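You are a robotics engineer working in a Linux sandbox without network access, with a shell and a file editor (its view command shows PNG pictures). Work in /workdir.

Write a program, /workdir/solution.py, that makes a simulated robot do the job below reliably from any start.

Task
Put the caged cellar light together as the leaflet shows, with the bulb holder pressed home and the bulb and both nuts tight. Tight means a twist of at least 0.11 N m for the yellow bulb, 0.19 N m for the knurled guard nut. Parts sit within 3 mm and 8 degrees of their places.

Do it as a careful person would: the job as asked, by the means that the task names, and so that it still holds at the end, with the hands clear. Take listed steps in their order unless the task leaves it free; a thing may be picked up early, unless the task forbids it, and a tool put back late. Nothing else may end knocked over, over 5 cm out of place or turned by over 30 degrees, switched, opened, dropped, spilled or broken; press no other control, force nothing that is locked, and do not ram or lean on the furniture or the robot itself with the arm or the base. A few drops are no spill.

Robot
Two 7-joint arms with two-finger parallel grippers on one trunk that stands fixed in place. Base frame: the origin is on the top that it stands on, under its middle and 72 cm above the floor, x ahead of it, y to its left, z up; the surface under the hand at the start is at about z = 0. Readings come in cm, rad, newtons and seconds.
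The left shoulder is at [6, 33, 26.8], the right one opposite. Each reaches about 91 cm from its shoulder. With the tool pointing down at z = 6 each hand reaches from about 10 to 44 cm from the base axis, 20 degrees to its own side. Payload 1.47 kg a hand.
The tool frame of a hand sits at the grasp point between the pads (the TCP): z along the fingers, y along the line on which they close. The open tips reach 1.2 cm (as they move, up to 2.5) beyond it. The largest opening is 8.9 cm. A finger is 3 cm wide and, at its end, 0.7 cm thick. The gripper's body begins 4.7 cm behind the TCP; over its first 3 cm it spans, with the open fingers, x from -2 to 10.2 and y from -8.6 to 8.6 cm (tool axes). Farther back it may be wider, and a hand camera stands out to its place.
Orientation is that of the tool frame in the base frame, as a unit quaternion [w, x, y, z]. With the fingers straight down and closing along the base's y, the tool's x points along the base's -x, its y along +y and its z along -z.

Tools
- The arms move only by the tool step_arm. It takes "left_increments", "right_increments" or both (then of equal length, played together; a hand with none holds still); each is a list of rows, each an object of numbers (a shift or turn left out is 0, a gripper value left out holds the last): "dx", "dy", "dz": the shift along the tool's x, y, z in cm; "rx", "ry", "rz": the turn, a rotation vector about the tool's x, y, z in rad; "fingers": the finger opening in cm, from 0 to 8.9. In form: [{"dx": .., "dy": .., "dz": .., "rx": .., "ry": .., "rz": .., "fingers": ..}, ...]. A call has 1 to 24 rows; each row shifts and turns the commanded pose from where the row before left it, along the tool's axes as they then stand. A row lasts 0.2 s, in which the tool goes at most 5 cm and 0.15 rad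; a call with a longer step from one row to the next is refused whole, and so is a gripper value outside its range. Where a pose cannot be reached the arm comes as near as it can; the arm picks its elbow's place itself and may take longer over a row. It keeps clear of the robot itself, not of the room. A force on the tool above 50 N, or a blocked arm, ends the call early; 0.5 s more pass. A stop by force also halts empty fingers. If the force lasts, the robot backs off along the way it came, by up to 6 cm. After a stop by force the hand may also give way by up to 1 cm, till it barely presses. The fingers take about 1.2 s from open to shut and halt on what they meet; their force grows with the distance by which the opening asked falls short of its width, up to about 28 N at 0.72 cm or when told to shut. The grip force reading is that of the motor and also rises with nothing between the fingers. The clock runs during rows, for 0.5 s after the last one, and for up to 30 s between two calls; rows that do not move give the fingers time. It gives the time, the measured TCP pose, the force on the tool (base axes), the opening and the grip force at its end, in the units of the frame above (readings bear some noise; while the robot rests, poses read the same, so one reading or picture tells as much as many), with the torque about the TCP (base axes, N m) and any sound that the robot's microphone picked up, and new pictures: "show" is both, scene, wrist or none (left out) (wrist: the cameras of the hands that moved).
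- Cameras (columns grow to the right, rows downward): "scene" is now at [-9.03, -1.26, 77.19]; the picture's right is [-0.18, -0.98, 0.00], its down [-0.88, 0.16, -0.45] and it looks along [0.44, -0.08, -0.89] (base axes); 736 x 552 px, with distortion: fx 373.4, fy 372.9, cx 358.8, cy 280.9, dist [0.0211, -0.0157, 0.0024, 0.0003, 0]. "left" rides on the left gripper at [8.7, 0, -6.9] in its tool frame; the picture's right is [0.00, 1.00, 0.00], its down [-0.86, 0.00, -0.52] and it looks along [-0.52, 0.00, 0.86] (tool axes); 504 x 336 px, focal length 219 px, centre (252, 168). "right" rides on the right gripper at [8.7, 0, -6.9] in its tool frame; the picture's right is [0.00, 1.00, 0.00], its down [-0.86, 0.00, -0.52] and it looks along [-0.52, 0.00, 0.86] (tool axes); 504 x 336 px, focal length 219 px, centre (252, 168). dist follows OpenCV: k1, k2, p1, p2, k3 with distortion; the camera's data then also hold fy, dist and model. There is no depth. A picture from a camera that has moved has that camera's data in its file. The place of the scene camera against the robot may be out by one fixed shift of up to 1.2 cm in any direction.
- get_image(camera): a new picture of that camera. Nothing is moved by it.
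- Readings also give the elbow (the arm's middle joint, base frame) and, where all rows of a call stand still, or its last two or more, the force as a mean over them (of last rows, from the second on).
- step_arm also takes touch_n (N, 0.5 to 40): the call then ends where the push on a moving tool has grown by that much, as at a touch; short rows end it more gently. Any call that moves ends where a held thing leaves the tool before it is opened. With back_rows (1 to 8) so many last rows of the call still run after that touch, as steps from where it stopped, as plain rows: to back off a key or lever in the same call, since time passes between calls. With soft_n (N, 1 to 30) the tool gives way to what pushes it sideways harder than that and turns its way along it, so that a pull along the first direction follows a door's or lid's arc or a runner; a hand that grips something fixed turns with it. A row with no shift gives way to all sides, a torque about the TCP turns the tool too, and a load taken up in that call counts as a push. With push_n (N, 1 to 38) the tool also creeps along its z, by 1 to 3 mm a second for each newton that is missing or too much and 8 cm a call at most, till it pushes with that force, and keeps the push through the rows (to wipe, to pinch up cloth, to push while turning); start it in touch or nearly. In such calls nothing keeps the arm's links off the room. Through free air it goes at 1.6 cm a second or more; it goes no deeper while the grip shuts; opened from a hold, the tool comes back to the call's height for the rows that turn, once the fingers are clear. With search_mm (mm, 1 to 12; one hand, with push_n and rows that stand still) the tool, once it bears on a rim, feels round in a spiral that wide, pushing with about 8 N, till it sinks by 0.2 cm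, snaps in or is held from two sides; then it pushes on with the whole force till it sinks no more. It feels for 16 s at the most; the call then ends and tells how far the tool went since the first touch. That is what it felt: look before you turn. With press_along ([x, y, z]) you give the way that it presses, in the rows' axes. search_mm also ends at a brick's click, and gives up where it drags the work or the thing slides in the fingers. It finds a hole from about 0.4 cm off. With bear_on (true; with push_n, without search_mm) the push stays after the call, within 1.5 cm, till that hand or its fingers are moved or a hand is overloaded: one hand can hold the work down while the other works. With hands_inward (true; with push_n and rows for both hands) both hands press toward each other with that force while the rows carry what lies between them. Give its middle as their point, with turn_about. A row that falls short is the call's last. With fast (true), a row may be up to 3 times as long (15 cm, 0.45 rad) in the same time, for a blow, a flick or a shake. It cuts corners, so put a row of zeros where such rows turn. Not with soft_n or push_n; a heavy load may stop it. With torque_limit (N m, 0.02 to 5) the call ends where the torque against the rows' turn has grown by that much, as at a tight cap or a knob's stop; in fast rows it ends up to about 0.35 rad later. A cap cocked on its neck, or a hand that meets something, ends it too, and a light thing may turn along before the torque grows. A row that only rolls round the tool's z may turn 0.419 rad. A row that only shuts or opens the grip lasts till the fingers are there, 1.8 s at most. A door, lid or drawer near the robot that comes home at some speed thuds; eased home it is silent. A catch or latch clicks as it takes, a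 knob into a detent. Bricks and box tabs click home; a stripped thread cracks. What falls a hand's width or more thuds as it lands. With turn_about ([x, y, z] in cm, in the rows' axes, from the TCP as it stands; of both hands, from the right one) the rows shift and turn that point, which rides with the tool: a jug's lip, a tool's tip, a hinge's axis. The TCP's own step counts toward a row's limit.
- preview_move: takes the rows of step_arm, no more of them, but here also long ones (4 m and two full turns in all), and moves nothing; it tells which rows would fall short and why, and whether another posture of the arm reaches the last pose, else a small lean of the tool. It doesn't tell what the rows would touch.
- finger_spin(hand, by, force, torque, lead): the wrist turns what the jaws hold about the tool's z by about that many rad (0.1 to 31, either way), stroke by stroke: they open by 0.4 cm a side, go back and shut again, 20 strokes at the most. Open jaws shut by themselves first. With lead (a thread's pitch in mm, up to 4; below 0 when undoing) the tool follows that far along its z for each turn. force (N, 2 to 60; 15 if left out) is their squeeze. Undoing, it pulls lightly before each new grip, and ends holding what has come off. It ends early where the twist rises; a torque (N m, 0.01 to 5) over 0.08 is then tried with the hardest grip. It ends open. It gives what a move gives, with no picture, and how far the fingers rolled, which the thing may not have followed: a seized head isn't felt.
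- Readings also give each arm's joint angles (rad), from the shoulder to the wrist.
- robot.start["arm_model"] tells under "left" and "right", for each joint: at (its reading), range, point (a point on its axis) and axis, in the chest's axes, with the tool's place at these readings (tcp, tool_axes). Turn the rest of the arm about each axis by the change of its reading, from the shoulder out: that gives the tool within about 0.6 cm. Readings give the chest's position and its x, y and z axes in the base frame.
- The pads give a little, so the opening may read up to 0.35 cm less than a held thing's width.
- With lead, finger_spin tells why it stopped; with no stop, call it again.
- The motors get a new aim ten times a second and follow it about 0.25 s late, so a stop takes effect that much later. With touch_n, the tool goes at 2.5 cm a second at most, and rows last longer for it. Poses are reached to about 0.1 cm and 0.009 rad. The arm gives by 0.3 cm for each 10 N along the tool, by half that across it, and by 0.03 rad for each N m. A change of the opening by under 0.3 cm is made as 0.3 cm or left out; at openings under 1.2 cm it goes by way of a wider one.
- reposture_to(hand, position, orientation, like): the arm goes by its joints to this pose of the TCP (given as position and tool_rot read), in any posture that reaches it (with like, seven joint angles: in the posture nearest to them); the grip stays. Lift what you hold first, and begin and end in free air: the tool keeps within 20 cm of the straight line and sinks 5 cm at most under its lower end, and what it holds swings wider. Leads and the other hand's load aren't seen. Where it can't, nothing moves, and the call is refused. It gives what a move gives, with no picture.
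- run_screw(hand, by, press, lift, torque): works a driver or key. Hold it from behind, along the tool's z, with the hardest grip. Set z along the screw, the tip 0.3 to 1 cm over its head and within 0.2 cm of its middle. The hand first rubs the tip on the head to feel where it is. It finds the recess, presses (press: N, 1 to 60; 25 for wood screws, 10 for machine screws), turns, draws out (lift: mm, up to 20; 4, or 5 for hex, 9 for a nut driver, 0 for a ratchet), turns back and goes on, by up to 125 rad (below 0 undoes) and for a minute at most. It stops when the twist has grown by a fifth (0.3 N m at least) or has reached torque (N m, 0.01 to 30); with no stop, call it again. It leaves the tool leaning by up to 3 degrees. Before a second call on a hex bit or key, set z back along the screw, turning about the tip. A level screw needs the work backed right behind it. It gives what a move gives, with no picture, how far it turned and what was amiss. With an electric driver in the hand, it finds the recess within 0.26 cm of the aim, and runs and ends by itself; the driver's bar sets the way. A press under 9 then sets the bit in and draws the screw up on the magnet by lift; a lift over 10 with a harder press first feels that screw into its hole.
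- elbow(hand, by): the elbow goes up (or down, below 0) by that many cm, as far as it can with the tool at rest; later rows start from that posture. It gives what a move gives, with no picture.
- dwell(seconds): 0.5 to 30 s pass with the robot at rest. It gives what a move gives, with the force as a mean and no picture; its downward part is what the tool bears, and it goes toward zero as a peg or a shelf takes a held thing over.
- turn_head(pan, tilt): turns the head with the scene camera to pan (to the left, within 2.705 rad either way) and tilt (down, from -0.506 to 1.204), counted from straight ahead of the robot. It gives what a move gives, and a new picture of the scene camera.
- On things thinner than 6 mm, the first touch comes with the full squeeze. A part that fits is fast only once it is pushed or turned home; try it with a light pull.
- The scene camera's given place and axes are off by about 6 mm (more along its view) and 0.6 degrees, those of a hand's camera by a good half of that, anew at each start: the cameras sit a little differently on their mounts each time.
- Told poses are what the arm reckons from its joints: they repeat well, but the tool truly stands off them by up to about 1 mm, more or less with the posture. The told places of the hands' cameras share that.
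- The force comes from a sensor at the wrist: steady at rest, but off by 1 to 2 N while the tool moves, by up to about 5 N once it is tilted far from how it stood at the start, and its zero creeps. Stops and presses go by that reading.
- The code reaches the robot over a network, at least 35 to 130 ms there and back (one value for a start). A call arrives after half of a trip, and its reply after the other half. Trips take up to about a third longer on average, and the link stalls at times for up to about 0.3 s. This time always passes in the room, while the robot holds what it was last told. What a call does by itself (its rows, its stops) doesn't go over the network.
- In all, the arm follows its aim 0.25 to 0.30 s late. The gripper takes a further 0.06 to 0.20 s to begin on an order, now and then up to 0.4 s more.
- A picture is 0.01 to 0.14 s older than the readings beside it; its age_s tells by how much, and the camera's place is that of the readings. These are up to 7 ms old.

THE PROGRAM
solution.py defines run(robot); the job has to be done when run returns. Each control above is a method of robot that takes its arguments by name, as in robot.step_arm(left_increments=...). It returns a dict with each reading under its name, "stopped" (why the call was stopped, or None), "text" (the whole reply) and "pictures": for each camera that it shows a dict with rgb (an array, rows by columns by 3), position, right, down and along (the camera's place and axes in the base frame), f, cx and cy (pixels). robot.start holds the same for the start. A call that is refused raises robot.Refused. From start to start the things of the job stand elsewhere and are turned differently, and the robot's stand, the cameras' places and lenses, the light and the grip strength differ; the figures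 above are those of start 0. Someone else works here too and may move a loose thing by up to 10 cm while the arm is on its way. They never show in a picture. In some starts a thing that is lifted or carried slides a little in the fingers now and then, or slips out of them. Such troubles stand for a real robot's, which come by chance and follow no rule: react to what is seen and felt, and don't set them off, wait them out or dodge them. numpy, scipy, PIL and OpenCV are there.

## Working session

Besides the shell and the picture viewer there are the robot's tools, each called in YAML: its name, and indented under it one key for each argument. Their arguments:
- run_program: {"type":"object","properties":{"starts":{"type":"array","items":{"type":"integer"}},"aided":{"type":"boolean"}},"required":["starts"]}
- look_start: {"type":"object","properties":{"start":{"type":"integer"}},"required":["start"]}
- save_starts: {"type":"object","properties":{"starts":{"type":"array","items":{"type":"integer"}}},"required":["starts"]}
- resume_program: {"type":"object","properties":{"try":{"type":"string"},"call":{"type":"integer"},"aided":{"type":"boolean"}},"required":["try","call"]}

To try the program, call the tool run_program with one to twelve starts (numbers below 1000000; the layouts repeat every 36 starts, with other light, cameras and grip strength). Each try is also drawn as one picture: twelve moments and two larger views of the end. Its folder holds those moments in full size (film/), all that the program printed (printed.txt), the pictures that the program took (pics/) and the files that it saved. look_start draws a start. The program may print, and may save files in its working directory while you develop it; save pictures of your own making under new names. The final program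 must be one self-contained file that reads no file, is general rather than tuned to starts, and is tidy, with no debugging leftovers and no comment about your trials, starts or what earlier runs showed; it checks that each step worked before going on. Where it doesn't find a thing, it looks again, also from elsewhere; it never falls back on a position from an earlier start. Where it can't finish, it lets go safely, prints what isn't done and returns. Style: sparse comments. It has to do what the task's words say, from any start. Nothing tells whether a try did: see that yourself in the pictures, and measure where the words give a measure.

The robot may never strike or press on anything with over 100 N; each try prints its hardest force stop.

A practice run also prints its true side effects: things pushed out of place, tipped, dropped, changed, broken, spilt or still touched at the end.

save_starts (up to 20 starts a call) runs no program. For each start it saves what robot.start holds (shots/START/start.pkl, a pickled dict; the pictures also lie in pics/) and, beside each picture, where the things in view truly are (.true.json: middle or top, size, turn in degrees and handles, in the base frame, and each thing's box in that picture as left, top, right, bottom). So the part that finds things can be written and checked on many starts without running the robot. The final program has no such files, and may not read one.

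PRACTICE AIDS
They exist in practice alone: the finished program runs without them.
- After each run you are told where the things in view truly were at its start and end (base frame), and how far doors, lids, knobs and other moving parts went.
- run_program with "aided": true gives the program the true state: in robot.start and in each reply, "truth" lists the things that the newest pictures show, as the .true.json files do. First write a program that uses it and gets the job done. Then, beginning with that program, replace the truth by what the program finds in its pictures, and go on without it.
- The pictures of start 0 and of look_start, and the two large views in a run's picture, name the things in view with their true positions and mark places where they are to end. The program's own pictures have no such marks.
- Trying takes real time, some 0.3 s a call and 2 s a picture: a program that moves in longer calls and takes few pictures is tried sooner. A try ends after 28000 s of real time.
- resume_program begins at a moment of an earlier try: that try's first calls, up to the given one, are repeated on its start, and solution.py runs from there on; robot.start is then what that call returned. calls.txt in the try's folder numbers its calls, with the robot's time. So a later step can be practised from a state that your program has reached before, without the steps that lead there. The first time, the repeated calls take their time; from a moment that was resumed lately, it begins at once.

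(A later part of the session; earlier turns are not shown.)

```bash
cd /workdir && cat src/b_models.py && cat dev/hooks.py && cat dev/ed.py
```

```text
from a_geometry import *  # build: drop


def rod(radius, bottom, top, at=(0, 0)):
    return Turned([(0, bottom), (radius, bottom), (radius, top), (0, top)], at)


def ring(inner, outer, height):
    return Turned([(inner, 0), (outer, 0), (outer, height), (inner, height)])


def dome(radius, z):
    return [(radius * np.cos(a), z + radius * np.sin(a)) for a in np.radians(np.arange(0, 90, 12))] + [(0, z + radius)]


def bands(*rings):
    return [circle(radius, z, count=10) for radius, z in rings]


def frame_lines(low, high, z):
    points = [(low[0], low[1], z), (high[0], low[1], z), (high[0], high[1], z), (low[0], high[1], z)]
    return [line(a, b, int(norm(np.subtract(a, b)) / 1.2)) for a, b in zip(points, points[1:] + points[:1])]


def diamond(big, small, bottom, top):
    """The plate of the base or the guard, and its upper edge."""
    a = np.degrees(np.arcsin((big - small) / STUD))
    edge = []
    for side, half in ((1, 0), (-1, 180)):
        edge += [circle(small, top, (0, side * STUD), 6, (half + a, half + 180 - a)),
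                 circle(big, top, (0, 0), 8, (half - a, half + a))]
        for way in (1, -1):
            out = np.array([way * np.cos(np.radians(a)), side * np.sin(np.radians(a)), 0])
            edge.append(line(big * out + (0, 0, top), small * out + (0, side * STUD, top), 10))
    polygon = cv2.convexHull(joined(edge)[0][:, :2].astype(np.float32))[:, 0].astype(float)
    return Plate(polygon, bottom, top), edge


def base_shape():
    plate, edge = diamond(4.8, 1.2, 1.2, 1.87)
    body = Turned([(0, 1.4), (4.3, 1.4), (4.3, 4.0), (4.1, 4.22), (2.47, 4.22), (2.47, 5.5), (0, 5.5)])
    post = [(0, 1.4), (0.7, 1.4), (0.7, 5.15), (0.3, 5.15), (0.3, 6.3), (0.15, 6.6), (0, 6.6)]
    posts = [Turned(post, (0, y)) for y in (STUD, -STUD)]
    holes = [circle(0.24, 5.5, (0, y)) for y in (PIN, -PIN)]
    return Shape([plate, body, *posts, Box((3, -1, 1.8), (6, 1, 3.8))], curves=edge + holes)


def board_shape():
    rack = (2.2, -27), (7.8, -12)
    rails = [Box((-8.8, y - 0.4, 1), (-1.2, y + 0.4, 2)) for y in (22.9, 26.7)]
    edges = [*frame_lines((-10, -30), (10, 30), BOARD_TOP), *frame_lines(*rack, 3.2), circle(1.4, 3.2, (5, -23.5))]
    return Shape([Box((-10, -30, 0), (10, 30, BOARD_TOP)), Box((*rack[0], 1), (*rack[1], 3.2))], rails, edges,
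                 colour=WOOD, paint=[line((x, -29, BOARD_TOP), (x, 29, BOARD_TOP), 12) for x in (-8, 8.5)])


def guard_shapes():
    """The guard, as much of it as looks alike from all sides, and the rest."""
    plate, edge = diamond(4.1, 1.1, 0, 0.4)
    knob, mouth = rod(1.1, 11.4, 13), circle(3.13, 0.4, count=30)
    hoops, bars = [circle(3.55, z, count=24) for z in (4.0, 8.1)], []
    for a in (45, 135, 225, 315):
        bow = [turn(Z, a) @ (r, 0, z) for r, z in ((3.6, 0.5), (3.6, 9.3), (3.3, 10.5), (2.2, 11.45), (1.1, 11.5))]
        bars += [line(p, q, round(norm(q - p) / 0.9)) for p, q in zip(bow, bow[1:])]
    cage = Turned([(0, 0.1), (3.75, 0.1), (3.75, 9.4), (3.45, 10.6), (2.3, 11.6), (0, 11.6)])
    holes = [circle(0.37, 0.4, (0, y)) for y in (STUD, -STUD)]
    return (Shape([plate, knob], [cage], [*edge, mouth, *holes], [Wires(hoops + bars, 0.13)]),
            Shape([knob], [cage], [mouth], [Wires(hoops, 0.13)]), Shape([plate], [], edge, [Wires(bars, 0.13)]))


def holder_shapes():
    """The bulb holder, its body and its pins."""
    body = Turned([(0, 0), (2.15, 0), (2.15, 0.8), (1.8, 0.8), (1.8, 3), (1.35, 3), (1.35, 0.87), (0, 0.87)])
    pins = [rod(0.2, -1.1, 0.1, (0, y)) for y in (PIN, -PIN)]
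    paint = [line((0, y, -0.2), (0, y, -1), 4) for y in (PIN, -PIN)]
    return Shape([body, *pins]), Shape([body]), Shape(pins, colour=BRASS, paint=paint)


def leaflet_shape():
    lean = pose((-9.7, 0, 0), turn(Y, np.degrees(np.arctan2(15.4, 26.5))))
    sheet = Box((0, -21, 0), (0.5, 21, 30.65), lean)
    a, b, c, d = apply(lean, [(0, -21, 0), (0, 21, 0), (0, 21, 30.65), (0, -21, 30.65)])
    return Shape([sheet], [Box((-0.55, -21.5, 0), (0.5, 21.5, 31), lean), Box((0.5, -21, -6), (16, 21, 24), lean),
                           Box((4, -21, 0), (9.7, 21, 25))],
                 [line(a, b, 30), line(b, c, 24), line(c, d, 30), line(d, a, 24)])


def finger_tip(width):
    """How far the fingers reach beyond the TCP."""
    return np.sqrt(5.5 ** 2 - (width / 2 - 0.89) ** 2) - 3.0


def pad_edges(width):
    far, near, end, root = -1.41, 1.52, finger_tip(width) - 0.265, finger_tip(width) - 4.015
    sides = [((far, root + 0.5), (far, end - 0.5)), ((near, root + 0.5), (near, end - 0.5)),
             ((-1, end), (1, end)), ((-0.8, root), (0.8, root))]
    return joined([line((a[0], y, a[1]), (b[0], y, b[1]), 6) for a, b in sides for y in (width / 2, -width / 2)])


@functools.lru_cache(None)
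def hand_model(width):
    """The gripper's shape, points on it and the room that each point should keep."""
    half, tip = width / 2, finger_tip(width)
    pieces = [(Box((-2.1, -5.4, -7.7), (3.5, 5.4, -4.7)), 1.5, 0.5),
              (Box((-3.7, -4.6, -15), (3.7, 4.6, -8.2)), 2.0, 0.6),
              (Box((-5.6, -2, -12.3), (-3.2, 2, -8)), 1.5, 0.4),
              (Box((7.5, -1.8, -10.3), (11, 1.8, -6.3)), 1.4, 0.8),
              (Box((3.5, -1.4, -13), (8, 1.4, -9)), 2.0, 0.6)]
    for side in (1, -1):
        pieces += [(Box((-1.5, side * half, tip - 0.7), (1.5, side * (half + 0.7), tip)), 0.75, 0.1),
                   (Box((-1.5, side * half, tip - 4.2), (1.5, side * (half + 1.4), tip - 0.9)), 1.0, 0.15),
                   (Box((-1.1, side * (half + 0.4), tip - 5.4), (1.1, side * (half + 2.6), tip - 4.2)), 1.2, 0.3),
                   (Box((-1.1, side * (half + 0.8), -9), (1.1, side * (half + 4.2), tip - 5.6)), 1.7, 0.3)]
    skins = [box.skin(spacing) for box, spacing, _ in pieces]
    boxes = [box for box, _, _ in pieces]
    return (Shape(boxes[:3] + boxes[5:], boxes[3:5]), np.concatenate(skins),
            np.concatenate([np.full(len(skin), room) for skin, (_, _, room) in zip(skins, pieces)]))


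def hand(width):
    return hand_model(round(float(np.clip(width, 0, OPEN)), 1))


OPEN = 8.9
STUD = 7.2
PIN = 0.9
BOARD_TOP = 1.2

# Ranges of redness and of yellow-green tint against the table's grey, and how soft their limits are.
WOOD = (0.14, 0.42), (-0.14, 0.2), 0.06
COPPER = (0.42, 0.8), (-0.55, -0.08), 0.08
BRASS = (0.14, 0.5), (0.12, 9), 0.1
RED = (0.7, 9), (-9, -0.5), 0.2
YELLOW = (-0.2, 0.5), (0.2, 9), 0.14
GLASS = (-0.1, 0.15), (0.035, 0.22), 0.04

BASE = base_shape()
BOARD = board_shape()
LEAFLET = leaflet_shape()
GUARD, *GUARD_PIECES = guard_shapes()
HOLDER, *HOLDER_PIECES = holder_shapes()
COLLAR = Shape([ring(1.84, 2.35, 1.6)], colour=COPPER, paint=bands((2.1, 0.4), (2.1, 1.2)))
BULB = Shape([Turned([(0, 0), (0.5, 0), (1.28, 0.4), (1.28, 2.2), (1.35, 3.2), (1.55, 3.9), (1.75, 4.6), (2.03, 5.3),
                      *dome(2.1, 6.2)])], curves=[circle(1.31, 2.15)],
             colour=YELLOW, paint=bands((0.8, 3.3), (1.2, 4.8), (1.4, 6.9)))
GASKET = Shape([ring(2.6, 3.4, 0.5)], colour=RED, paint=[circle(3.0, 0.25, count=20)])
GLOBE = Shape([Turned([(0, 0), (3.5, 0), (3.5, 0.6), (3.0, 0.6), *dome(3.0, 8.2)], spacing=0.6)], clear=True,
              colour=GLASS, paint=bands((2.1, 2), (2.1, 4.5), (2.1, 7), (1.8, 9.3)))
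NUT = Shape([Turned([(0.3, 0), (0.75, 0), (0.75, 0.5), (1.2, 0.5), (1.2, 1.5), (0.3, 1.5)], spacing=0.3)],
            colour=YELLOW, paint=bands((0.8, 1.0), (0.45, 0.4)))

MAST = Shape([rod(5.7, 0, 7), Box((-8, -2.9, 0), (8, 2.9, 10.5)), Box((-16, -3.5, 0), (3.5, 3.5, 18)),
              Box((-20, -3.5, 0), (0, 3.5, 66))],
             [Box((-22, -12, 64), (4, 12, 95))])
TABLE = Shape(hull=[Box((-200, -200, -50), (200, 200, 0))])
SURROUNDINGS = Shape(hull=[Box((42, -200, 0), (90, 200, 200)), Box((-10, 38, 0), (20, 120, 9.5)),
                           Box((20, 42, 0), (50, 120, 29))])
UNEXPLORED = Shape(hull=[Box((10, -200, 0), (200, 200, 16)), Box((50, -200, 0), (200, 200, 30))])
LOOSE_ROOM = Box((-60, -38, 0), (26, 38, 14.5))
LEAFLET_ROOM = Box((0, -45, -10), (30, 45, 31), pose((11, 0, 0), turn(Y, 30)))
import pickle as _pk, time as _tm, traceback as _tb
np.set_printoptions(precision=2,suppress=True,linewidth=200)
_LOG=open('log.txt','w')
def log(*a): print(*a,file=_LOG,flush=True)
class Proxy:
    def __init__(s,r,n=0): s._r=r; s.n=n; s.start=r.start; s.Refused=r.Refused; s.last=r.start
    def __getattr__(s,name):
        f=getattr(s._r,name)
        def g(**k):
            s.n+=1
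            try: r=f(**k)
            except s._r.Refused as e: log('  #%d %s REFUSED %s'%(s.n,name,e),{a:np.round(b,2).tolist() if a!='hand' else b for a,b in k.items() if 'incr' not in a},'from',s.last.get(k.get('hand','left')+'_joint angles')); raise
            if name=='preview_move': log('PREVIEW',r['text'][:200])
            if name in('get_image','preview_move'): return r
            s.last=r
            h=k.get('hand') or ('left' if 'left_increments' in k else 'right'); rows=k.get(h+'_increments',[])
            o={a:(np.round(b,2).tolist()) for a,b in k.items() if a not in('hand','position','orientation','like') and 'incr' not in a}
            extra=[l for l in r['text'].split('\n') if 'heard' in l or 'reach' in l or 'search' in l or 'sank' in l]
            log('  #%d t%.0f %s %s %s'%(s.n,r['t'],name[:6],h[0],len(rows) or ''),o or '',np.array(r[h+'_position']),'F',np.array(r[h+'_ft_force']).round(1),'Tz %.3f'%r[h+'_wrist_torque'][2],'w',r[h+'_width'],('STOP '+r['stopped'].replace('the force on the tool changed by as much as was asked','touch').split('; the commanded')[0]) if r['stopped'] else '',*extra)
            return r
        return g
_N=[0]
def draw(tag,things,views,others,focus,rad,size=300):
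    ims=[]
    for v in views:
        pts=np.concatenate([v.project(v.outline(t,[*things,*others])[0]) for t in things])
        c=v.project(np.array(focus,float)); h=rad*v.focus/max(local(v.T,focus)[2],3)
        k=size/2/h; A=np.array([[-k,0,size/2+k*c[0]],[0,-k,size/2+k*c[1]]])
        im=cv2.warpAffine(np.ascontiguousarray(v.rgb[...,::-1]),A,(size,size),flags=cv2.INTER_CUBIC); raw=im.copy()
        for p in np.clip(pts@A[:,:2].T+A[:,2],-9,9999): cv2.circle(im,tuple((p*4).astype(int)),3,(0,255,0),-1,cv2.LINE_AA,2)
        ims.append(np.r_[im,raw])
    if ims: _N[0]+=1; cv2.imwrite('o%03d_%s.jpg'%(_N[0],tag.replace(' ','_')),np.concatenate(ims,1),[cv2.IMWRITE_JPEG_QUALITY,90]); return 'o%03d'%_N[0]
def tl(T): return '%s tilt %.1f yaw %.1f'%(T[:3,3],angle(T[:3,2],Z),heading(T[:,0]))
def wrap(cls,name,after=None):
    f=getattr(cls,name)
    def g(self,*a,**k):
        t0=_tm.process_time(); r=f(self,*a,**k)
        if after: after(self,r,*a,**k)
        return r
    setattr(cls,name,g)
_V=[]
wrap(Arm,'picture',lambda s,r:(_V.append(r),_V.__delitem__(slice(0,-3))))
def _loc(s,views,part): log('LOCATED',part.name,tl(part.T),'like %.2f'%likeness(part,views,s.known),draw('loc '+part.name,[part],views,s.known,part.middle,part.size*1.5+.5),'cpu %.0f'%_tm.process_time())
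wrap(Rig,'locate',_loc)
def _sight(s,r,arm,watcher=None):
    base=bool(watcher)
    p=arm.held; vs=_V[-2:] if watcher else _V[-1:]; rel=inverse(s.base.T@p.seat)@p.T
    log('SIGHT',p.name,'rel',tl(rel),'grip',arm.grip[:3,3],'%.1f'%angle(arm.grip[:3,2],-Z),'like',np.array([likeness(p,[v],s.known) for v in vs]),'base',s.base.T[:3,3],'%.1f'%heading(s.base.T[:,0]),np.array([agreement(s.base,[v],s.known) for v in vs]),
        draw('sight '+p.name,[p]+([s.base] if base else []),vs,s.known,p.middle,p.size*1.3+2.5))
wrap(Job,'sight',_sight)
wrap(Rig,'find_parts',lambda s,r,*a,**k:log('FOUND',*['\n    %s %s'%(p.name,None if p.T is None else tl(p.T)) for p in s.loose],'cpu %.0f'%_tm.process_time()))
_search=search
def search(part,centre,reach,*a):
    T,sc=_search(part,centre,reach,*a); log('search',part.name,reach,None if T is None else tl(T),'%.2f'%sc); return T,sc
_plan=plan_carry
def plan_carry(rig,part):
    dump(rig,'plan',part=rig.parts.index(part))
    p,final=_plan(rig,part); log('PLAN',part.name,p.arm.side,'cost %.1f gap %.1f'%(p.cost,p.gap),'tilts %.0f %.0f'%(angle(-p.pick[1][:3,2],Z),angle(-p.place[1][:3,2],Z)),'final' if final else 'hold %d rest '%part.holds.index(p.here.hold)+tl(p.there.T),'cpu %.0f'%_tm.process_time()); return p,final
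_acc=Job.accept
_chk=Job.inspect
_FV=[]
def _check(s,part,views=None,sunk=0.0):
    global likeness
    lk,seen=likeness,[]
    def ll(thing,views,*a): r=lk(thing,views,*a); seen.append((r,thing.T,views)); return r
    likeness=ll
    try: r=_chk(s,part,views,sunk)
    finally: likeness=lk
    sc,T,views=max(seen,key=lambda x:x[0]); t=Thing(part.shape,T)
    log('SEAT',part.name,tl(pose(local(s.base.T@part.seat,t.middle)-part.shape.middle,T[:3,:3])),'like %.2f'%sc,len(views),r,'base',s.base.T[:3,3],'%.1f'%heading(s.base.T[:,0]),views and draw('seat '+part.name,[t,s.base],views,[k for k in s.known if k is not part],t.middle,part.size*1.3+2.5))
    return r
Job.inspect=_check
_TR=[]
_stays=Rig.stays
def _st(s,part,views,within):
    r=_stays(s,part,views,within)
    if not r or within==0.5: log('STAYS',part.name,within,r,'%.2f'%likeness(part,views,s.known),'' if r else draw('stays '+part.name,[part],views,s.known,part.middle,part.size*1.5+2))
    return r
Rig.stays=_st
_stroke=Job.stroke
def _sk(s,arm,part,tool,span):
    r=_stroke(s,arm,part,tool,span); part.strokes=getattr(part,'strokes',0)+1
    if r: log('TIGHT',part.name,'%.3f'%r,'after',part.strokes,'strokes of',span)
    return r
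Job.stroke=_sk
_tinit=Trouble.__init__
Trouble.__init__=lambda s,m:(log('TROUBLE',m),_TR.append(m),_tinit(s,m))[2]
def snapshot(job,tag):
    _pk.dump(dict(n=job.robot.n,things=[t.T for t in job.things[:6]],parts=[(p.T,p.seat,p.seated,p.done) for p in job.parts],mounts=[(a.mount.offset,a.mount.grey) for a in job.arms]),open('snap_%s.pkl'%tag.replace(' ','_'),'wb')); log('SNAP',tag,'call',job.robot.n)
def restore(job,path,n=0):
    job.parts[0].snapped='holder' not in path
    d=_pk.load(open(path,'rb')); job.robot.n=n or d['n']
    for t,T in zip(job.things,d['things']): t.T=T
    for p,v in zip(job.parts,d['parts']): p.T,_,p.seated,p.done=v; p.seat=v[1] if p.seated else p.seat
    for a,(o,g) in zip(job.arms,d['mounts']): a.mount.offset,a.mount.grey=o,g
    job.canopy=Thing(Shape(hull=[LOOSE_ROOM]),job.board.T)
_ps=plan_strokes
def plan_strokes(rig,part):
    r=_ps(rig,part); log('STROKES',part.name,r[0].side,r[2],'tilt %.0f'%angle(-r[1][1][:3,2],Z),r[1][1][:3,3],'cpu %.0f'%_tm.process_time()); return r

_route=Arm.route
def _rt(s,goal,high):
    r=_route(s,goal,high)
    if r is None: log('NO ROUTE',s.side,high,s.joints,goal); dump(s.rig,'route',goal=goal,side=s.side)
    return r
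Arm.route=_rt
DEBUG=0

_H=Handover.__init__
def _hi(s,rig,part):
    _H(s,rig,part); log('HANDOVER taker',s.arm.side,'cost %.1f tilt %.0f gap %.2f bearing %.0f'%(s.cost,angle(s.axis,Z),s.gap,heading(s.away)),'cpu %.0f'%_tm.process_time())
Handover.__init__=_hi
_ins=Job.insert
def _insert(s,arm,gap):
    r=_ins(s,arm,gap)
    if DEBUG: s.sight(arm,arm.other)
    return r
Job.insert=_insert

def dump(job,tag,**k):
    st=lambda r:{a:b for a,b in r.items() if a not in('pictures','truth')}
    _pk.dump(dict(k,start=st(job.robot.start),state=st(job.state),things=[t.T for t in job.things[:6]],parts=[(p.T,p.seat,p.seated,p.done) for p in job.parts],mounts=[(a.mount.offset,a.mount.grey) for a in job.arms],n=job.robot.n,
        held=[(a.held and job.parts.index(a.held),a.grip,a.caution) for a in job.arms]),open('dump_%s_%d.pkl'%(tag,job.robot.n),'wb'))
_complete=Job.complete
def _cp(s,part):
    _complete(s,part); snapshot(s,part.name)
Job.complete=_cp
_explore=Rig.explore
def _ex(s):
    _explore(s); log('BOARD',tl(s.board.T),'base',tl(s.base.T),'leaflet',s.leaflet.T is not None,[a.mount.offset*(1,1,1,57,57,57) for a in s.arms]); snapshot(s,'explored')
Rig.explore=_ex
_run=run
def run(robot):
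    p=Proxy(robot)
    try: _run(p)
    except Exception: log(_tb.format_exc()); print('EXC',_tb.format_exc()[-200:])
    log('END cpu %.0f'%_tm.process_time()); print('calls',p.n,'cpu %.0f'%_tm.process_time(),'troubles',len(_TR))
class Abort(Exception): pass
LIMIT=7
def _guard(cls,name):
    f=getattr(cls,name)
    def g(s,*a,**k):
        if s.failures>=LIMIT: raise Abort('too many failures')
        return f(s,*a,**k)
    setattr(cls,name,g)
_guard(Job,'found_seated'); _guard(Job,'tighten')
import os as _os
log('ENV',_os.cpu_count(),{k:v for k,v in _os.environ.items() if 'THREAD' in k},cv2.getNumThreads())
_pt=plan_tamp
def plan_tamp(rig,part):
    r=_pt(rig,part); log('TAMP',r[0].side,'tilt %.0f'%angle(-r[1][0][:3,2],Z),r[1][-1][:3,3]); return r
_pn=plan_nudge
def plan_nudge(rig,part):
    dump(rig,'nudge',part=rig.parts.index(part)); r=_pn(rig,part); log('NUDGE',part.name,r[0].side,'tilt %.0f'%angle(-r[1][0][:3,2],Z),r[1][2][:3,3],r[1][-1][:3,3]); return r
A,B,C,D,E,F,G,H,I=['/workdir/src/'+n+'.py' for n in 'a_geometry b_models c_kinematics d_vision e_arm f_search g_grasps h_rig i_job'.split()]
HK='/workdir/dev/hooks.py'
def sub(path, old, new):
    t=open(path).read()
    assert t.count(old)==1, (path, old, t.count(old))
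    open(path,'w').write(t.replace(old,new))
def cut(path, first, last, new):
    """replaces from `first` up to (not including) `last`"""
    t=open(path).read(); assert t.count(first)==1,(first,t.count(first)); a=t.index(first); b=t.index(last,a+1) if last else len(t)
    open(path,'w').write(t[:a]+new+t[b:])
```

```bash
cd /workdir && cat src/d_vision.py && cat dev/dry.py && cat dev/undump.py && cat dev/t_key.py
```

```text
from c_kinematics import *  # build: drop

BINS = 8


class Mount:
    """How a camera really sits on its hand, against what is told, and how it renders the table's grey."""
    SLACK = 0.35, 0.35, 0.7, 0.006, 0.006, 0.006

    def __init__(self):
        self.offset, self.grey = np.zeros(6), (0.0, 0.0)


class View:
    """A picture, with the parts of the robot that stood in its way."""

    def __init__(self, shot, mount, tool, width, blockers):
        self.rgb, self.mount, self.tool, self.width = np.asarray(shot['rgb']), mount, tool, width
        self.blockers = [Thing(hand(width)[0], tool), *blockers]
        self.image = cv2.GaussianBlur(self.rgb.astype(np.float32), (0, 0), 0.7)
        red, green, blue = cv2.split(np.log(cv2.GaussianBlur(self.image, (0, 0), 0.9) + 8))
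        self.hues = np.dstack([red - green, 2.2 * green - 1.2 * red - blue])
        u, _, v = np.linalg.svd(np.array([shot['right'], shot['down'], shot['along']]).T)
        self.told, self.focus = pose(shot['position'], u @ v), shot['f']
        self.centre, self.size = np.array([shot['cx'], shot['cy']]) - 0.5, np.array(self.rgb.shape[1::-1])
        self.maps, self.offset, self.corrected = {}, None, None

    @property
    def T(self):
        if self.offset is not self.mount.offset:
            self.offset, self.corrected = self.mount.offset, nudged(self.told, self.mount.offset)
        return self.corrected

    @property
    def eye(self):
        return self.T[:3, 3]

    def glass_image(self):
        """The picture with its tint brought out, in which glass has an outline and shadows have little."""
        return np.dstack([0.5 * self.image, 250 * np.clip(self.hues[..., 1] - self.mount.grey[1], -0.04, 0.14)])

    def project(self, points):
        q = local(self.T, points)
        return q[..., :2] / np.maximum(q[..., 2:], 0.1) * self.focus + self.centre

    def shows(self, points, others=()):
        pixels, eye = self.project(points), self.eye
        seen = ((pixels > 3) & (pixels < self.size - 4)).all(1)
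        if seen.any():
            ways = unit(points[seen] - eye)
            way = unit(ways.sum(0))
            spread = math.acos(min((ways @ way).min(), 1))
            for thing in [*self.blockers, *others]:
                if thing.T is not None and thing.meets_cone(eye, way, spread):
                    seen[seen] = ~thing.hides(points[seen], eye)
        return seen

    def normals(self, points, tangents):
        return unit(self.project(points + 0.01 * tangents) - self.project(points))[:, ::-1] * (1, -1)

    def outline(self, thing, others):
        """The edge points of a thing that are in sight, and their normals in the picture."""
        points, tangents = thing.edges(self.eye)
        seen = self.shows(points, [thing] * (not thing.shape.clear) + [t for t in others if t is not thing])
        return points[seen], self.normals(points[seen], tangents[seen])

    def pad_outline(self):
        points, tangents = pad_edges(self.width)
        points = apply(self.tool, points)
        return points, self.normals(points, tangents @ self.tool[:3, :3].T)

    def sample(self, image, pixels):
        pixels = np.asarray(pixels, np.float32)
        return cv2.remap(image, pixels[..., 0], pixels[..., 1], cv2.INTER_LINEAR, borderMode=cv2.BORDER_REPLICATE)

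    def nearest_edges(self, points, normals, reach, glass=False):
        """How far along each normal the likeliest edge lies, and how clear it is."""
        steps = np.arange(-reach - 1, reach + 1.01, 0.5)
        lines = self.project(points)[:, None] + steps[:, None] * normals[:, None]
        aside = 1.2 * normals[:, None, ::-1] * (1, -1)
        left, middle, right = (self.sample(self.glass_image if glass else self.image, lines + k * aside)
                               for k in (-1, 0, 1))
        profile = (left + middle + right) / 3
        slope = np.linalg.norm(profile[:, 2:] - profile[:, :-2], axis=2)
        skew = np.linalg.norm(right - left, axis=2)[:, 2:-2] / 2.4
        before, here, after = slope[:, :-2], slope[:, 1:-1], slope[:, 2:]
        strength = np.maximum(here - 1.5 * skew - (0.7 if glass else 1.5), 0)
        strength = (here >= before) * (here > after) * strength / (strength + (2 if glass else 5))
        best = np.arange(len(points)), (strength * np.exp(-(steps[2:-2] / reach) ** 2 * 1.4)).argmax(1)
        bend = np.minimum(before - 2 * here + after, -1e-6)[best]
        return steps[2:-2][best[1]] + np.clip(0.25 * (before - after)[best] / bend, -0.25, 0.25), strength[best]

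    def edge_map(self, spread, glass):
        """For each direction, how much more of an edge there is near each pixel than in other directions."""
        if (spread, glass) not in self.maps:
            image = 1.5 * self.glass_image if glass else self.image
            du, dv = (cv2.Sobel(image, -1, *order) / 8 for order in ((1, 0), (0, 1)))
            double = (du ** 2 - dv ** 2 + 2j * du * dv).sum(2)
            slope, direction = np.sqrt(np.abs(double)), np.angle(double) / 2
            grid = np.dstack(np.meshgrid(*map(np.arange, self.size)))
            across = np.dstack([np.cos(direction), np.sin(direction)])
            crest = (slope >= self.sample(slope, grid + across)) & (slope >= self.sample(slope, grid - across))
            strength = np.maximum(slope - 2.5, 0)
            strength = crest * strength / (strength + 4)
            disc = cv2.getStructuringElement(cv2.MORPH_ELLIPSE, (2 * spread + 1,) * 2)
            maps = []
            for k in range(BINS):
                aligned = strength * np.maximum(np.cos(2 * (direction - np.pi * k / BINS)), 0) ** 3
                maps.append(cv2.GaussianBlur(cv2.dilate(aligned.astype(np.float32), disc), (0, 0), 0.5 * spread))
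            excess = maps - 0.6 * np.mean(maps, 0)
            self.maps[spread, glass] = np.pad(excess, ((0, 0), (1, 1), (1, 1))).astype(np.float16)
        return self.maps[spread, glass]

    def colour_map(self, colour):
        if (colour, self.mount.grey) not in self.maps:
            hues, (low, high) = self.hues - self.mount.grey, np.transpose(colour[:2])
            inside = np.clip(0.5 + np.minimum(hues - low, high - hues).min(2) / colour[2], 0, 1)
            self.maps[colour, self.mount.grey] = np.pad(inside, 1)[None].astype(np.float16)
        return self.maps[colour, self.mount.grey]

    def answers(self, maps, layers, points, shifts):
        """The mean of the maps at the points, for each shift of them."""
        T = self.T
        a, b = local(T, points).T.astype(np.float32), (shifts @ T[:3, :3]).T.astype(np.float32)
        scale = np.float32(self.focus) / np.maximum(a[2] + b[2, :, None], 1)
        u, v = (np.clip((a[k] + b[k, :, None]) * scale + np.float32(self.centre[k] + 1.5), 0, self.size[k] + 1)
                .astype(np.int32) for k in (0, 1))
        return maps.take((layers * maps.shape[1] + v) * maps.shape[2] + u).sum(1, np.float32) / max(len(points), 1)

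    def edge_answers(self, thing, shifts, spread, count=48):
        points, tangents = thing.edges(self.eye)
        some = np.linspace(0, len(points) - 1, min(len(points), 2 * count)).astype(int)
        some = some[thing.shape.clear | ~thing.hides(points[some], self.eye)]
        some = some[::max(1, round(len(some) / count))]
        normals = self.normals(points[some], tangents[some])
        bins = np.round(np.arctan2(normals[:, 1], normals[:, 0]) / np.pi * BINS).astype(np.int32) % BINS
        return self.answers(self.edge_map(spread, thing.shape.clear), bins, points[some], shifts)

    def colour_answers(self, thing, shifts):
        """How much more of its colour there is on the thing than around it."""
        shape, maps = thing.shape, self.colour_map(thing.shape.colour)
        return (self.answers(maps, 0, apply(thing.T, shape.paint), shifts)
                - self.answers(maps, 0, apply(thing.T, shape.halo(local(thing.T, self.eye))), shifts))


class Unknown:
    """Things whose common pose is to be fitted: how far it may be off along and about the axes of a frame."""

    def __init__(self, things, slack, frame=None):
        self.things, self.slack = things, np.array(slack, float)
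        self.frame = pose(things[0].middle) if frame is None else frame
        self.starts, self.step = [inverse(self.frame) @ thing.T for thing in things], np.zeros(6)

    def update(self, change):
        self.step += change
        for thing, start in zip(self.things, self.starts):
            thing.T = nudged(self.frame, self.step) @ start


def fit(unknowns, views, others=(), reaches=(5, 4, 3, 2, 2), calibrate=False):
    """Moves the things, and on request the camera mounts, until their edges lie on those in the pictures."""
    mounts = list(dict.fromkeys(view.mount for view in views)) if calibrate else []
    targets = [(i, thing) for i, unknown in enumerate(unknowns) for thing in unknown.things]
    others = list(dict.fromkeys([*others, *(thing for _, thing in targets)]))
    first_mount, first_view = 6 * len(unknowns), 6 * (len(unknowns) + len(mounts))
    slack = np.concatenate([*(u.slack for u in unknowns), *[Mount.SLACK] * len(mounts), np.full(3 * len(views), 0.05)])
    outlines = {}
    for step, reach in enumerate(reaches):
        rows, misses, weights = [], [], []
        for (i, thing), (j, view) in itertools.product(targets + [(0, None)] * calibrate, enumerate(views)):
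            place = thing.T if thing else view.tool
            if step % 2 == 0:
                points, normals = view.outline(thing, others) if thing else view.pad_outline()
                outlines[thing, view] = local(place, points), normals
            points, normals = apply(place, outlines[thing, view][0]), outlines[thing, view][1]
            if len(points) < 4:
                continue
            miss, weight = view.nearest_edges(points, normals, reach, thing and thing.shape.clear)
            T = view.T
            q = local(T, points)
            pull = np.c_[normals, -(normals * q[:, :2]).sum(1) / q[:, 2]] * view.focus / q[:, 2:]
            J = np.zeros((len(points), len(slack)))
            if thing:
                frame, shift = unknowns[i].frame, unknowns[i].step[:3]
                own = pull @ T[:3, :3].T @ frame[:3, :3]
                J[:, 6 * i:6 * i + 6] = np.c_[own, np.cross(local(frame, points) - shift, own)]
                J[:, first_view + 3 * j:first_view + 3 * j + 3] = pull
            if calibrate:
                k = first_mount + 6 * mounts.index(view.mount)
                J[:, k:k + 6] = -np.c_[pull, np.cross(q, pull)]
            rows.append(J), misses.append(miss), weights.append(weight)
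        if not rows:
            return
        J, miss, weight = map(np.concatenate, (rows, misses, weights))
        now = np.concatenate([*(u.step for u in unknowns), *(m.offset for m in mounts), np.zeros(3 * len(views))])
        change = np.zeros(len(slack))
        for _ in range(5):
            trust = weight / (1 + ((miss - J @ change) / (0.3 * reach)) ** 2) / (0.5 * reach) ** 2
            change = np.linalg.solve(J.T @ (J * trust[:, None]) + np.diag(slack ** -2),
                                     J.T @ (trust * miss) - now / slack ** 2)
        for i, unknown in enumerate(unknowns):
            unknown.update(change[6 * i:6 * i + 6])
        for k, mount in enumerate(mounts):
            mount.offset = mount.offset + change[first_mount + 6 * k:first_mount + 6 * k + 6]


def agreement(thing, views, others=()):
    """The share of the thing's visible edges that the pictures bear out."""
    found, count = 0.0, 15
    for view in views:
        points, normals = view.outline(thing, others)
        if len(points):
            miss, strength = view.nearest_edges(points, normals, 2, thing.shape.clear)
            found, count = found + (strength * np.exp(-miss ** 2 / 1.5)).sum(), count + len(points)
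    return found / count


def contrast(thing, views, others=()):
    """The share of the thing that shows its colour, less that of its surroundings."""
    others, found, count = [t for t in others if t is not thing], 0.0, 0.2
    for view in views:
        seen = view.shows(apply(thing.T, thing.shape.paint), others).mean() ** 2
        found, count = found + seen * view.colour_answers(thing, np.zeros((1, 3)))[0], count + seen
    return found / count


def likeness(thing, views, others=()):
    edges = agreement(thing, views, others)
    return (edges + 0.7 * contrast(thing, views, others)) / 2 if thing.shape.colour else edges


def sweep(shape, R, places, views, sights, grid):
    """How well the shape matches the pictures in attitude R with its middle at each of the places."""
    total, seen = np.zeros(len(places)), np.full(len(places), 0.7)
    _, tiles = np.unique(np.floor(places[:, :2] / 14) @ (100, 1), return_inverse=True)
    for tile in range(tiles.max() + 1):
        index = np.flatnonzero(tiles == tile)
        middle = places[index].mean(0)
        model = Thing(shape, pose(middle - R @ shape.middle, R))
        for view, sight in zip(views, sights):
            chosen = index[sight[index]]
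            if len(chosen):
                spread = int(np.clip(round(0.85 * grid * view.focus / norm(view.eye - middle)), 2, 6))
                total[chosen] += view.edge_answers(model, places[chosen] - middle, spread)
                if shape.colour:
                    total[chosen] += 0.5 * view.colour_answers(model, places[chosen] - middle)
                seen[chosen] += 1
    return total / seen
"""dry.py [-v] [-p] starts...: the job with a kinematic robot and perfect sight."""
import sys,glob,pickle,time,traceback,copy,collections
import numpy as np
src='\n\n\n'.join(''.join(l for l in open(p) if '# build: drop' not in l).strip('\n') for p in sorted(glob.glob('/workdir/src/[a-z]_*.py')))
import os; fn='/tmp/sol%d.py'%os.getpid(); open(fn,'w').write(src); exec(compile(src,fn,'exec'))
np.set_printoptions(precision=2,suppress=True,linewidth=200)
ATTEMPTS=3; V='-v' in sys.argv
NAMES=dict(zip(['porcelain bulb holder','copper collar','yellow bulb','globe gasket','glass globe','wire guard'],range(6)))
class Fake:
    class Refused(Exception): pass
    def __init__(s,n):
        s.start={k:v for k,v in pickle.load(open(f'/workdir/shots/{n}/start.pkl','rb')).items() if k!='pictures'}
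        s.st=dict(s.start,stopped=None,text='snap'); s.t=0; s.n=0; s.pics=0; s.expect=0; s.notes=[]
    def put(s,arm,q):
        T=arm.linkage.chain(q)[2][0]; h=arm.side
        s.st=dict(s.st,**{h+'_position':T[:3,3],h+'_tool_rot':np.roll(Rotation.from_matrix(T[:3,:3]).as_quat(),1),h+'_joint angles':np.array(q)}); return s.st
    def reposture_to(s,hand,position,orientation,like):
        arm=s.job.arms[hand=='right']; s.t+=0.6+np.abs(like-arm.joints).max(); s.n+=1
        q=np.linspace(arm.joints,like,12); r=arm.links_room(q,arm.obstacles()).min()
        if r<0: s.notes.append('swing room %.1f'%r)
        return s.put(arm,like)
    def step_arm(s,left_increments=None,right_increments=None,**o):
        arm=s.job.arms[left_increments is None]; T=arm.aimed; q=arm.joints; s.n+=1; s.t+=0.6; qs=[]
        for row in left_increments or right_increments:
            s.t+=0.25
            if 'fingers' in row: s.t+=0.6; s.st=dict(s.st,**{arm.side+'_width':row['fingers'] or s.expect}); continue
            T=nudged(T,np.array([row[k] for k in('dx','dy','dz','rx','ry','rz')]))
            qq,ok=arm.linkage.solve(T,q,margin=0.02); q=qq[0]; qs.append(q)
            if not ok[0]: s.notes.append('SHORT '+arm.side); break
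        if qs:
            ob=arm.obstacles(); r=arm.links_room(np.array(qs),ob).min()
            if r<-0.3: s.notes.append('links %.1f'%r)
            r=hand_room(arm.linkage.chain(np.array(qs))[2],arm.width,[t for t in ob if t is not s.part]).min()
            if r<-0.25: s.notes.append('hand %.1f'%r)
        return s.put(arm,q)
class Shot:
    def __init__(s,arm): s.T=arm.pose@CAMERA; s.eye=s.T[:3,3]; arm.rig.robot.pics+=1
fit=settle=lambda *a,**k:None
likeness=agreement=lambda *a:0.5
slide_guesses=lambda *a:[]
search=lambda part,*a:(part.T,0.5)
Arm.picture=lambda s:Shot(s)
Rig.stays=lambda *a:True
Rig.notice_changes=Rig.track_base=lambda *a:None
def before(cls,name,pre):
    f=getattr(cls,name)
    def g(self,*a,**k): pre(self,*a,**k); return f(self,*a,**k)
    setattr(cls,name,g)
before(Job,'pick',lambda s,arm,plan,part,v:setattr(s.robot,'expect',plan.here.hold.width))
before(Job,'pass_on',lambda s,g,r,p,w:setattr(s.robot,'expect',w))
_stroke=Job.stroke
def stroke(s,arm,part,tool,span): s.robot.expect=part.hold.width; _stroke(s,arm,part,tool,span); s.robot.notes.append('%s%d'%(arm.side[0],span)); return 1
Job.stroke=stroke
_route=Arm.route
def route(s,goal,high):
    t=time.process_time(); r=_route(s,goal,high); t=time.process_time()-t
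    if r is None and (t>.5 or not high): s.rig.robot.notes.append('noroute%s%d(%.0fs)'%(s.side[0],high,t))
    if r and not high: s.rig.robot.notes.append('low')
    return r
Arm.route=route
_dt=Arm.detour
def dt(s,*a):
    t=time.process_time(); r=_dt(s,*a); s.rig.robot.notes.append('det%s%s'%(len(r)-2 if r else 'X','(%.0fs)'%(time.process_time()-t) if time.process_time()-t>1.5 else '')); return r
Arm.detour=dt
before(Arm,'step_aside',lambda s:s.rig.robot.notes.append('ASIDE'))
_pc=plan_carry
def plan_carry(rig,part):
    p,final=_pc(rig,part); rig.robot.notes.append('%s%d/%d c%.1f%s%s'%(p.arm.side[0],angle(-p.pick[1][:3,2],Z),angle(-p.place[1][:3,2],Z),p.cost,' g%.1f'%p.gap if p.gap else '','' if final else '->%d'%part.holds.index(p.here.hold))); return p,final
_pw=Job.post_watcher
def pw(s,arm,plan):
    w=_pw(s,arm,plan)
    if not w: s.robot.notes.append('NOWATCH')
    else:
        d=(w.pose@CAMERA)[:3,3]-(s.base.T@arm.held.seat)[:3,3]; e=(arm.pose@CAMERA)[:3,3]-(s.base.T@arm.held.seat)[:3,3]
        s.robot.notes.append('w%d,%d,%d'%(norm(d),90-angle(d,Z),abs(wrapped(heading(d)-heading(e),360))))
    return w
Job.post_watcher=pw
_ti=Trouble.__init__
def ti(s,m): _ti(s,m); R.notes.append('!'+m.replace('the ','').replace(' arm finds no free way',' noway'))
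Trouble.__init__=ti
def setup(n):
    global R
    R=Fake(n); job=R.job=Job(R); R.part=None
    cal=pickle.load(open(f'/workdir/dev/cache/cal{n}.pkl','rb')); job.board.T=job.room.T=cal[0]; job.base.T=cal[1]
    job.leaflet.T=pickle.load(open(f'/workdir/dev/cache/leaf{n}.pkl','rb'))[0]; k=6
    for name,T in pickle.load(open(f'/workdir/dev/cache/ref{n}.pkl','rb')):
        if name in NAMES: job.parts[NAMES[name]].T=T
        else: job.parts[k].T=T; k+=1
    job.parts[0].T=pose(job.parts[0].T[:3,3]); job.canopy=Thing(Shape(hull=[LOOSE_ROOM]),job.board.T)
    for p in job.parts:
        up=Z*np.sign(p.axis[2])
        if angle(p.axis,up)<4: p.T=pose(p.T[:3,3],swing(p.axis,up)@p.T[:3,:3])
        skin=apply(p.T,p.core.skin); gap=(skin[:,2]-ground(job.board,skin)).min()
        if abs(gap)<0.4: p.T=shifted(p.T,-gap*Z)
    seed=int(os.environ.get('SEED',0))
    if seed:
        job.chance=r=np.random.default_rng(seed+n); job.base.T=job.base.T@pose(np.r_[r.uniform(-.4,.4,2),0],turn(Z,-3))
    return job
def dry(n,only=None):
    t0=time.process_time(); job=setup(n); out=[]
    if only is None: job.survey(); out+=R.notes
    for k,p in enumerate(job.parts):
        if only is not None and k not in only: 
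            if k<max(only): p.T,p.seated=shifted(job.base.T@p.seat,-THREAD*bool(p.torque)*Z),True
            continue
        R.notes=[]; R.part=p; t1=time.process_time()
        try: job.complete(p)
        except Trouble as e: R.notes.append('FAILED'); p.T,p.seated=job.base.T@p.seat,True
        except Exception: print(traceback.format_exc()); break
        out.append('%s[%s %.0fs]'%(p.name.replace('bulb h','h')[:2],' '.join(k+('*%d'%c if c>1 else '') for k,c in collections.Counter(R.notes).items()),time.process_time()-t1))
    print(n,' '.join(out),'t%.0f n%d p%d cpu%.0f'%(R.t,R.n,R.pics,time.process_time()-t0),flush=True)
if __name__=='__main__':
    jobs=[(int(a.split(':')[0]),[int(c) for c in a.split(':')[1]] if ':' in a else None) for a in sys.argv[1:] if a[0]!='-']
    if '-p' in sys.argv:
        import cProfile,pstats; cProfile.run('[dry(*j) for j in jobs]','/tmp/prof'); st=pstats.Stats('/tmp/prof'); st.strip_dirs().sort_stats('cumtime').print_stats(42)
    else: [dry(*j) for j in jobs]
import sys,pickle; sys.path.insert(0,'/workdir/src')
from i_job import *
np.set_printoptions(precision=2,suppress=True,linewidth=200)
class R:
    class Refused(Exception): pass
def undump(path):
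    d=pickle.load(open(path,'rb')); r=R(); r.start=d['start']; job=Job(r); job.state=d['state']
    for t,T in zip(job.things,d['things']): t.T=T
    for p,v in zip(job.parts,d['parts']): p.T,p.seat,p.seated,p.done=v
    for a,(o,g),(h,grip,c) in zip(job.arms,d['mounts'],d['held']):
        a.mount.offset,a.mount.grey=o,g; a.held=None if h is None else job.parts[h]; a.grip=grip; a.caution=c; a.aimed=a.pose
    job.canopy=Thing(Shape(hull=[LOOSE_ROOM]),job.board.T)
    return job,d
import sys,json,glob; sys.path.insert(0,'/workdir/dev')
from undump import *
from PIL import Image
def load(job,run,names,width=5.85):
    out=[]
    for n in names:
        f=glob.glob('/workdir/runs/%s/pics/%03d_*.json'%(run,n))[0]; side=f.split('_')[-1][:-5]
        s=json.load(open(f)); s['rgb']=np.array(Image.open(f[:-4]+'png').convert('RGB'))
        u,_,v=np.linalg.svd(np.array([s['right'],s['down'],s['along']]).T)
        tool=pose(s['position'],u@v)@inverse(CAMERA)
        out.append(View(s,job.arms[side=='right'].mount,tool,width,[]))
    return out
if __name__=='__main__':
  for run,dump,names in (('049_start64',154,(168,176,183)),('049_start64',250,(280,283,287)),('049_start64',116,(128,131,135)),('049_start64',92,(100,103,107))):
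    job,d=undump('/workdir/runs/%s/dump_plan_%d.pkl'%(run,dump)); part=job.parts[0]; views=load(job,run,names)
    others=[t for t in job.known if t is not part]
    T=part.T; T0=pose(T[:3,3],swing(Z,T[:3,2])@job.board.T[:3,:3])
    print(run,dump,'chosen',np.degrees(turn_between(T0,T)@T[:3,2]))
    for v in views+[None]:
        print(np.array([likeness(Thing(part.key,T0@pose(R=turn(Z,a))),[v] if v else views,[*others,Thing(part.core,T0)]) for a in range(-88,92,8)]))
    for v in views:
        pts=apply(T,np.array([(0,y,z) for y in (PIN,-PIN) for z in (-.4,-.8)]))
        print(v.shows(pts,[Thing(part.core,T)]).astype(int),(v.sample(v.hues,v.project(pts)[None])[0]-v.mount.grey).T.round(2).tolist())
```

```bash
cd /workdir && grep -n -E "SIGHT bulb [r]|SEAT bulb [\[]|TROUBLE|PLAN bulb|LOCATED bulb|NUDGE" runs/058_start98/log.txt | cut -c1-260 | head -50; ls runs/058_start98/*.pkl | head -40
```

```text
40:LOCATED bulb holder [ 31.17 -20.87   3.2 ] tilt 0.0 yaw 0.1 like 0.47 o001 cpu 38
41:PLAN bulb holder right cost 1.0 gap 0.0 tilts 0 0 final cpu 38
123:LOCATED bulb [ 36.83 -25.33   1.1 ] tilt 82.9 yaw -46.3 like 0.54 o009 cpu 49
124:PLAN bulb right cost 3.2 gap 0.0 tilts 38 45 final cpu 51
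142:SIGHT bulb rel [-0.48  0.3   4.85] tilt 1.0 yaw 150.2 grip [-3.   -0.01  5.5 ] 45.8 like [0.28 0.1 ] base [26.39 -6.07  0.03] 1.2 [0.35 0.37] o010
144:SIGHT bulb rel [ 0.04 -0.04  2.19] tilt 0.2 yaw 150.2 grip [-3.   -0.02  5.39] 45.8 like [0.29 0.06] base [26.42 -6.06  0.03] 1.3 [0.36 0.36] o011
153:SEAT bulb [ 0.26 -0.12 -0.19] tilt 1.2 yaw 1.3 like 0.26 2 True base [26.43 -6.06  0.03] 1.3 o012
162:TROUBLE the fingers did not close on the bulb
167:SEAT bulb [-0.04  0.03 -0.63] tilt 0.6 yaw 1.6 like 0.14 2 False base [26.5  -5.86  0.03] 1.6 o013
168:TROUBLE the bulb does not get tight
171:SEAT bulb [-0.03  0.04 -0.64] tilt 1.2 yaw 1.6 like 0.14 2 False base [26.51 -5.84  0.03] 1.6 o014
206:LOCATED bulb [11.03  6.9   1.08] tilt 79.6 yaw -179.7 like 0.56 o015 cpu 70
207:TROUBLE no hand can take the bulb as it lies
208:TROUBLE no hand gets at the bulb
217:LOCATED bulb [11.08  6.83  1.26] tilt 80.7 yaw -177.4 like 0.55 o016 cpu 92
218:TROUBLE no hand can take the bulb as it lies
219:TROUBLE no hand gets at the bulb
228:LOCATED bulb [11.09  6.87  1.21] tilt 80.7 yaw -176.1 like 0.56 o017 cpu 112
229:TROUBLE no hand can take the bulb as it lies
230:TROUBLE no hand gets at the bulb
239:LOCATED bulb [11.15  6.84  1.28] tilt 80.5 yaw -176.2 like 0.54 o018 cpu 134
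240:TROUBLE no hand can take the bulb as it lies
241:TROUBLE no hand gets at the bulb
250:LOCATED bulb [11.07  6.84  1.28] tilt 81.0 yaw -176.0 like 0.54 o019 cpu 157
251:TROUBLE no hand can take the bulb as it lies
252:TROUBLE no hand gets at the bulb
261:LOCATED bulb [11.08  6.91  1.13] tilt 79.8 yaw -175.9 like 0.55 o020 cpu 178
262:TROUBLE no hand can take the bulb as it lies
263:TROUBLE no hand gets at the bulb
runs/058_start98/dump_nudge_205.pkl
runs/058_start98/dump_nudge_215.pkl
runs/058_start98/dump_nudge_225.pkl
runs/058_start98/dump_nudge_235.pkl
runs/058_start98/dump_nudge_245.pkl
runs/058_start98/dump_nudge_255.pkl
runs/058_start98/dump_plan_118.pkl
runs/058_start98/dump_plan_205.pkl
runs/058_start98/dump_plan_215.pkl
runs/058_start98/dump_plan_225.pkl
runs/058_start98/dump_plan_235.pkl
runs/058_start98/dump_plan_245.pkl
runs/058_start98/dump_plan_255.pkl
runs/058_start98/dump_plan_29.pkl
runs/058_start98/dump_plan_75.pkl
runs/058_start98/snap_bulb_holder.pkl
runs/058_start98/snap_collar.pkl
runs/058_start98/snap_explored.pkl
```

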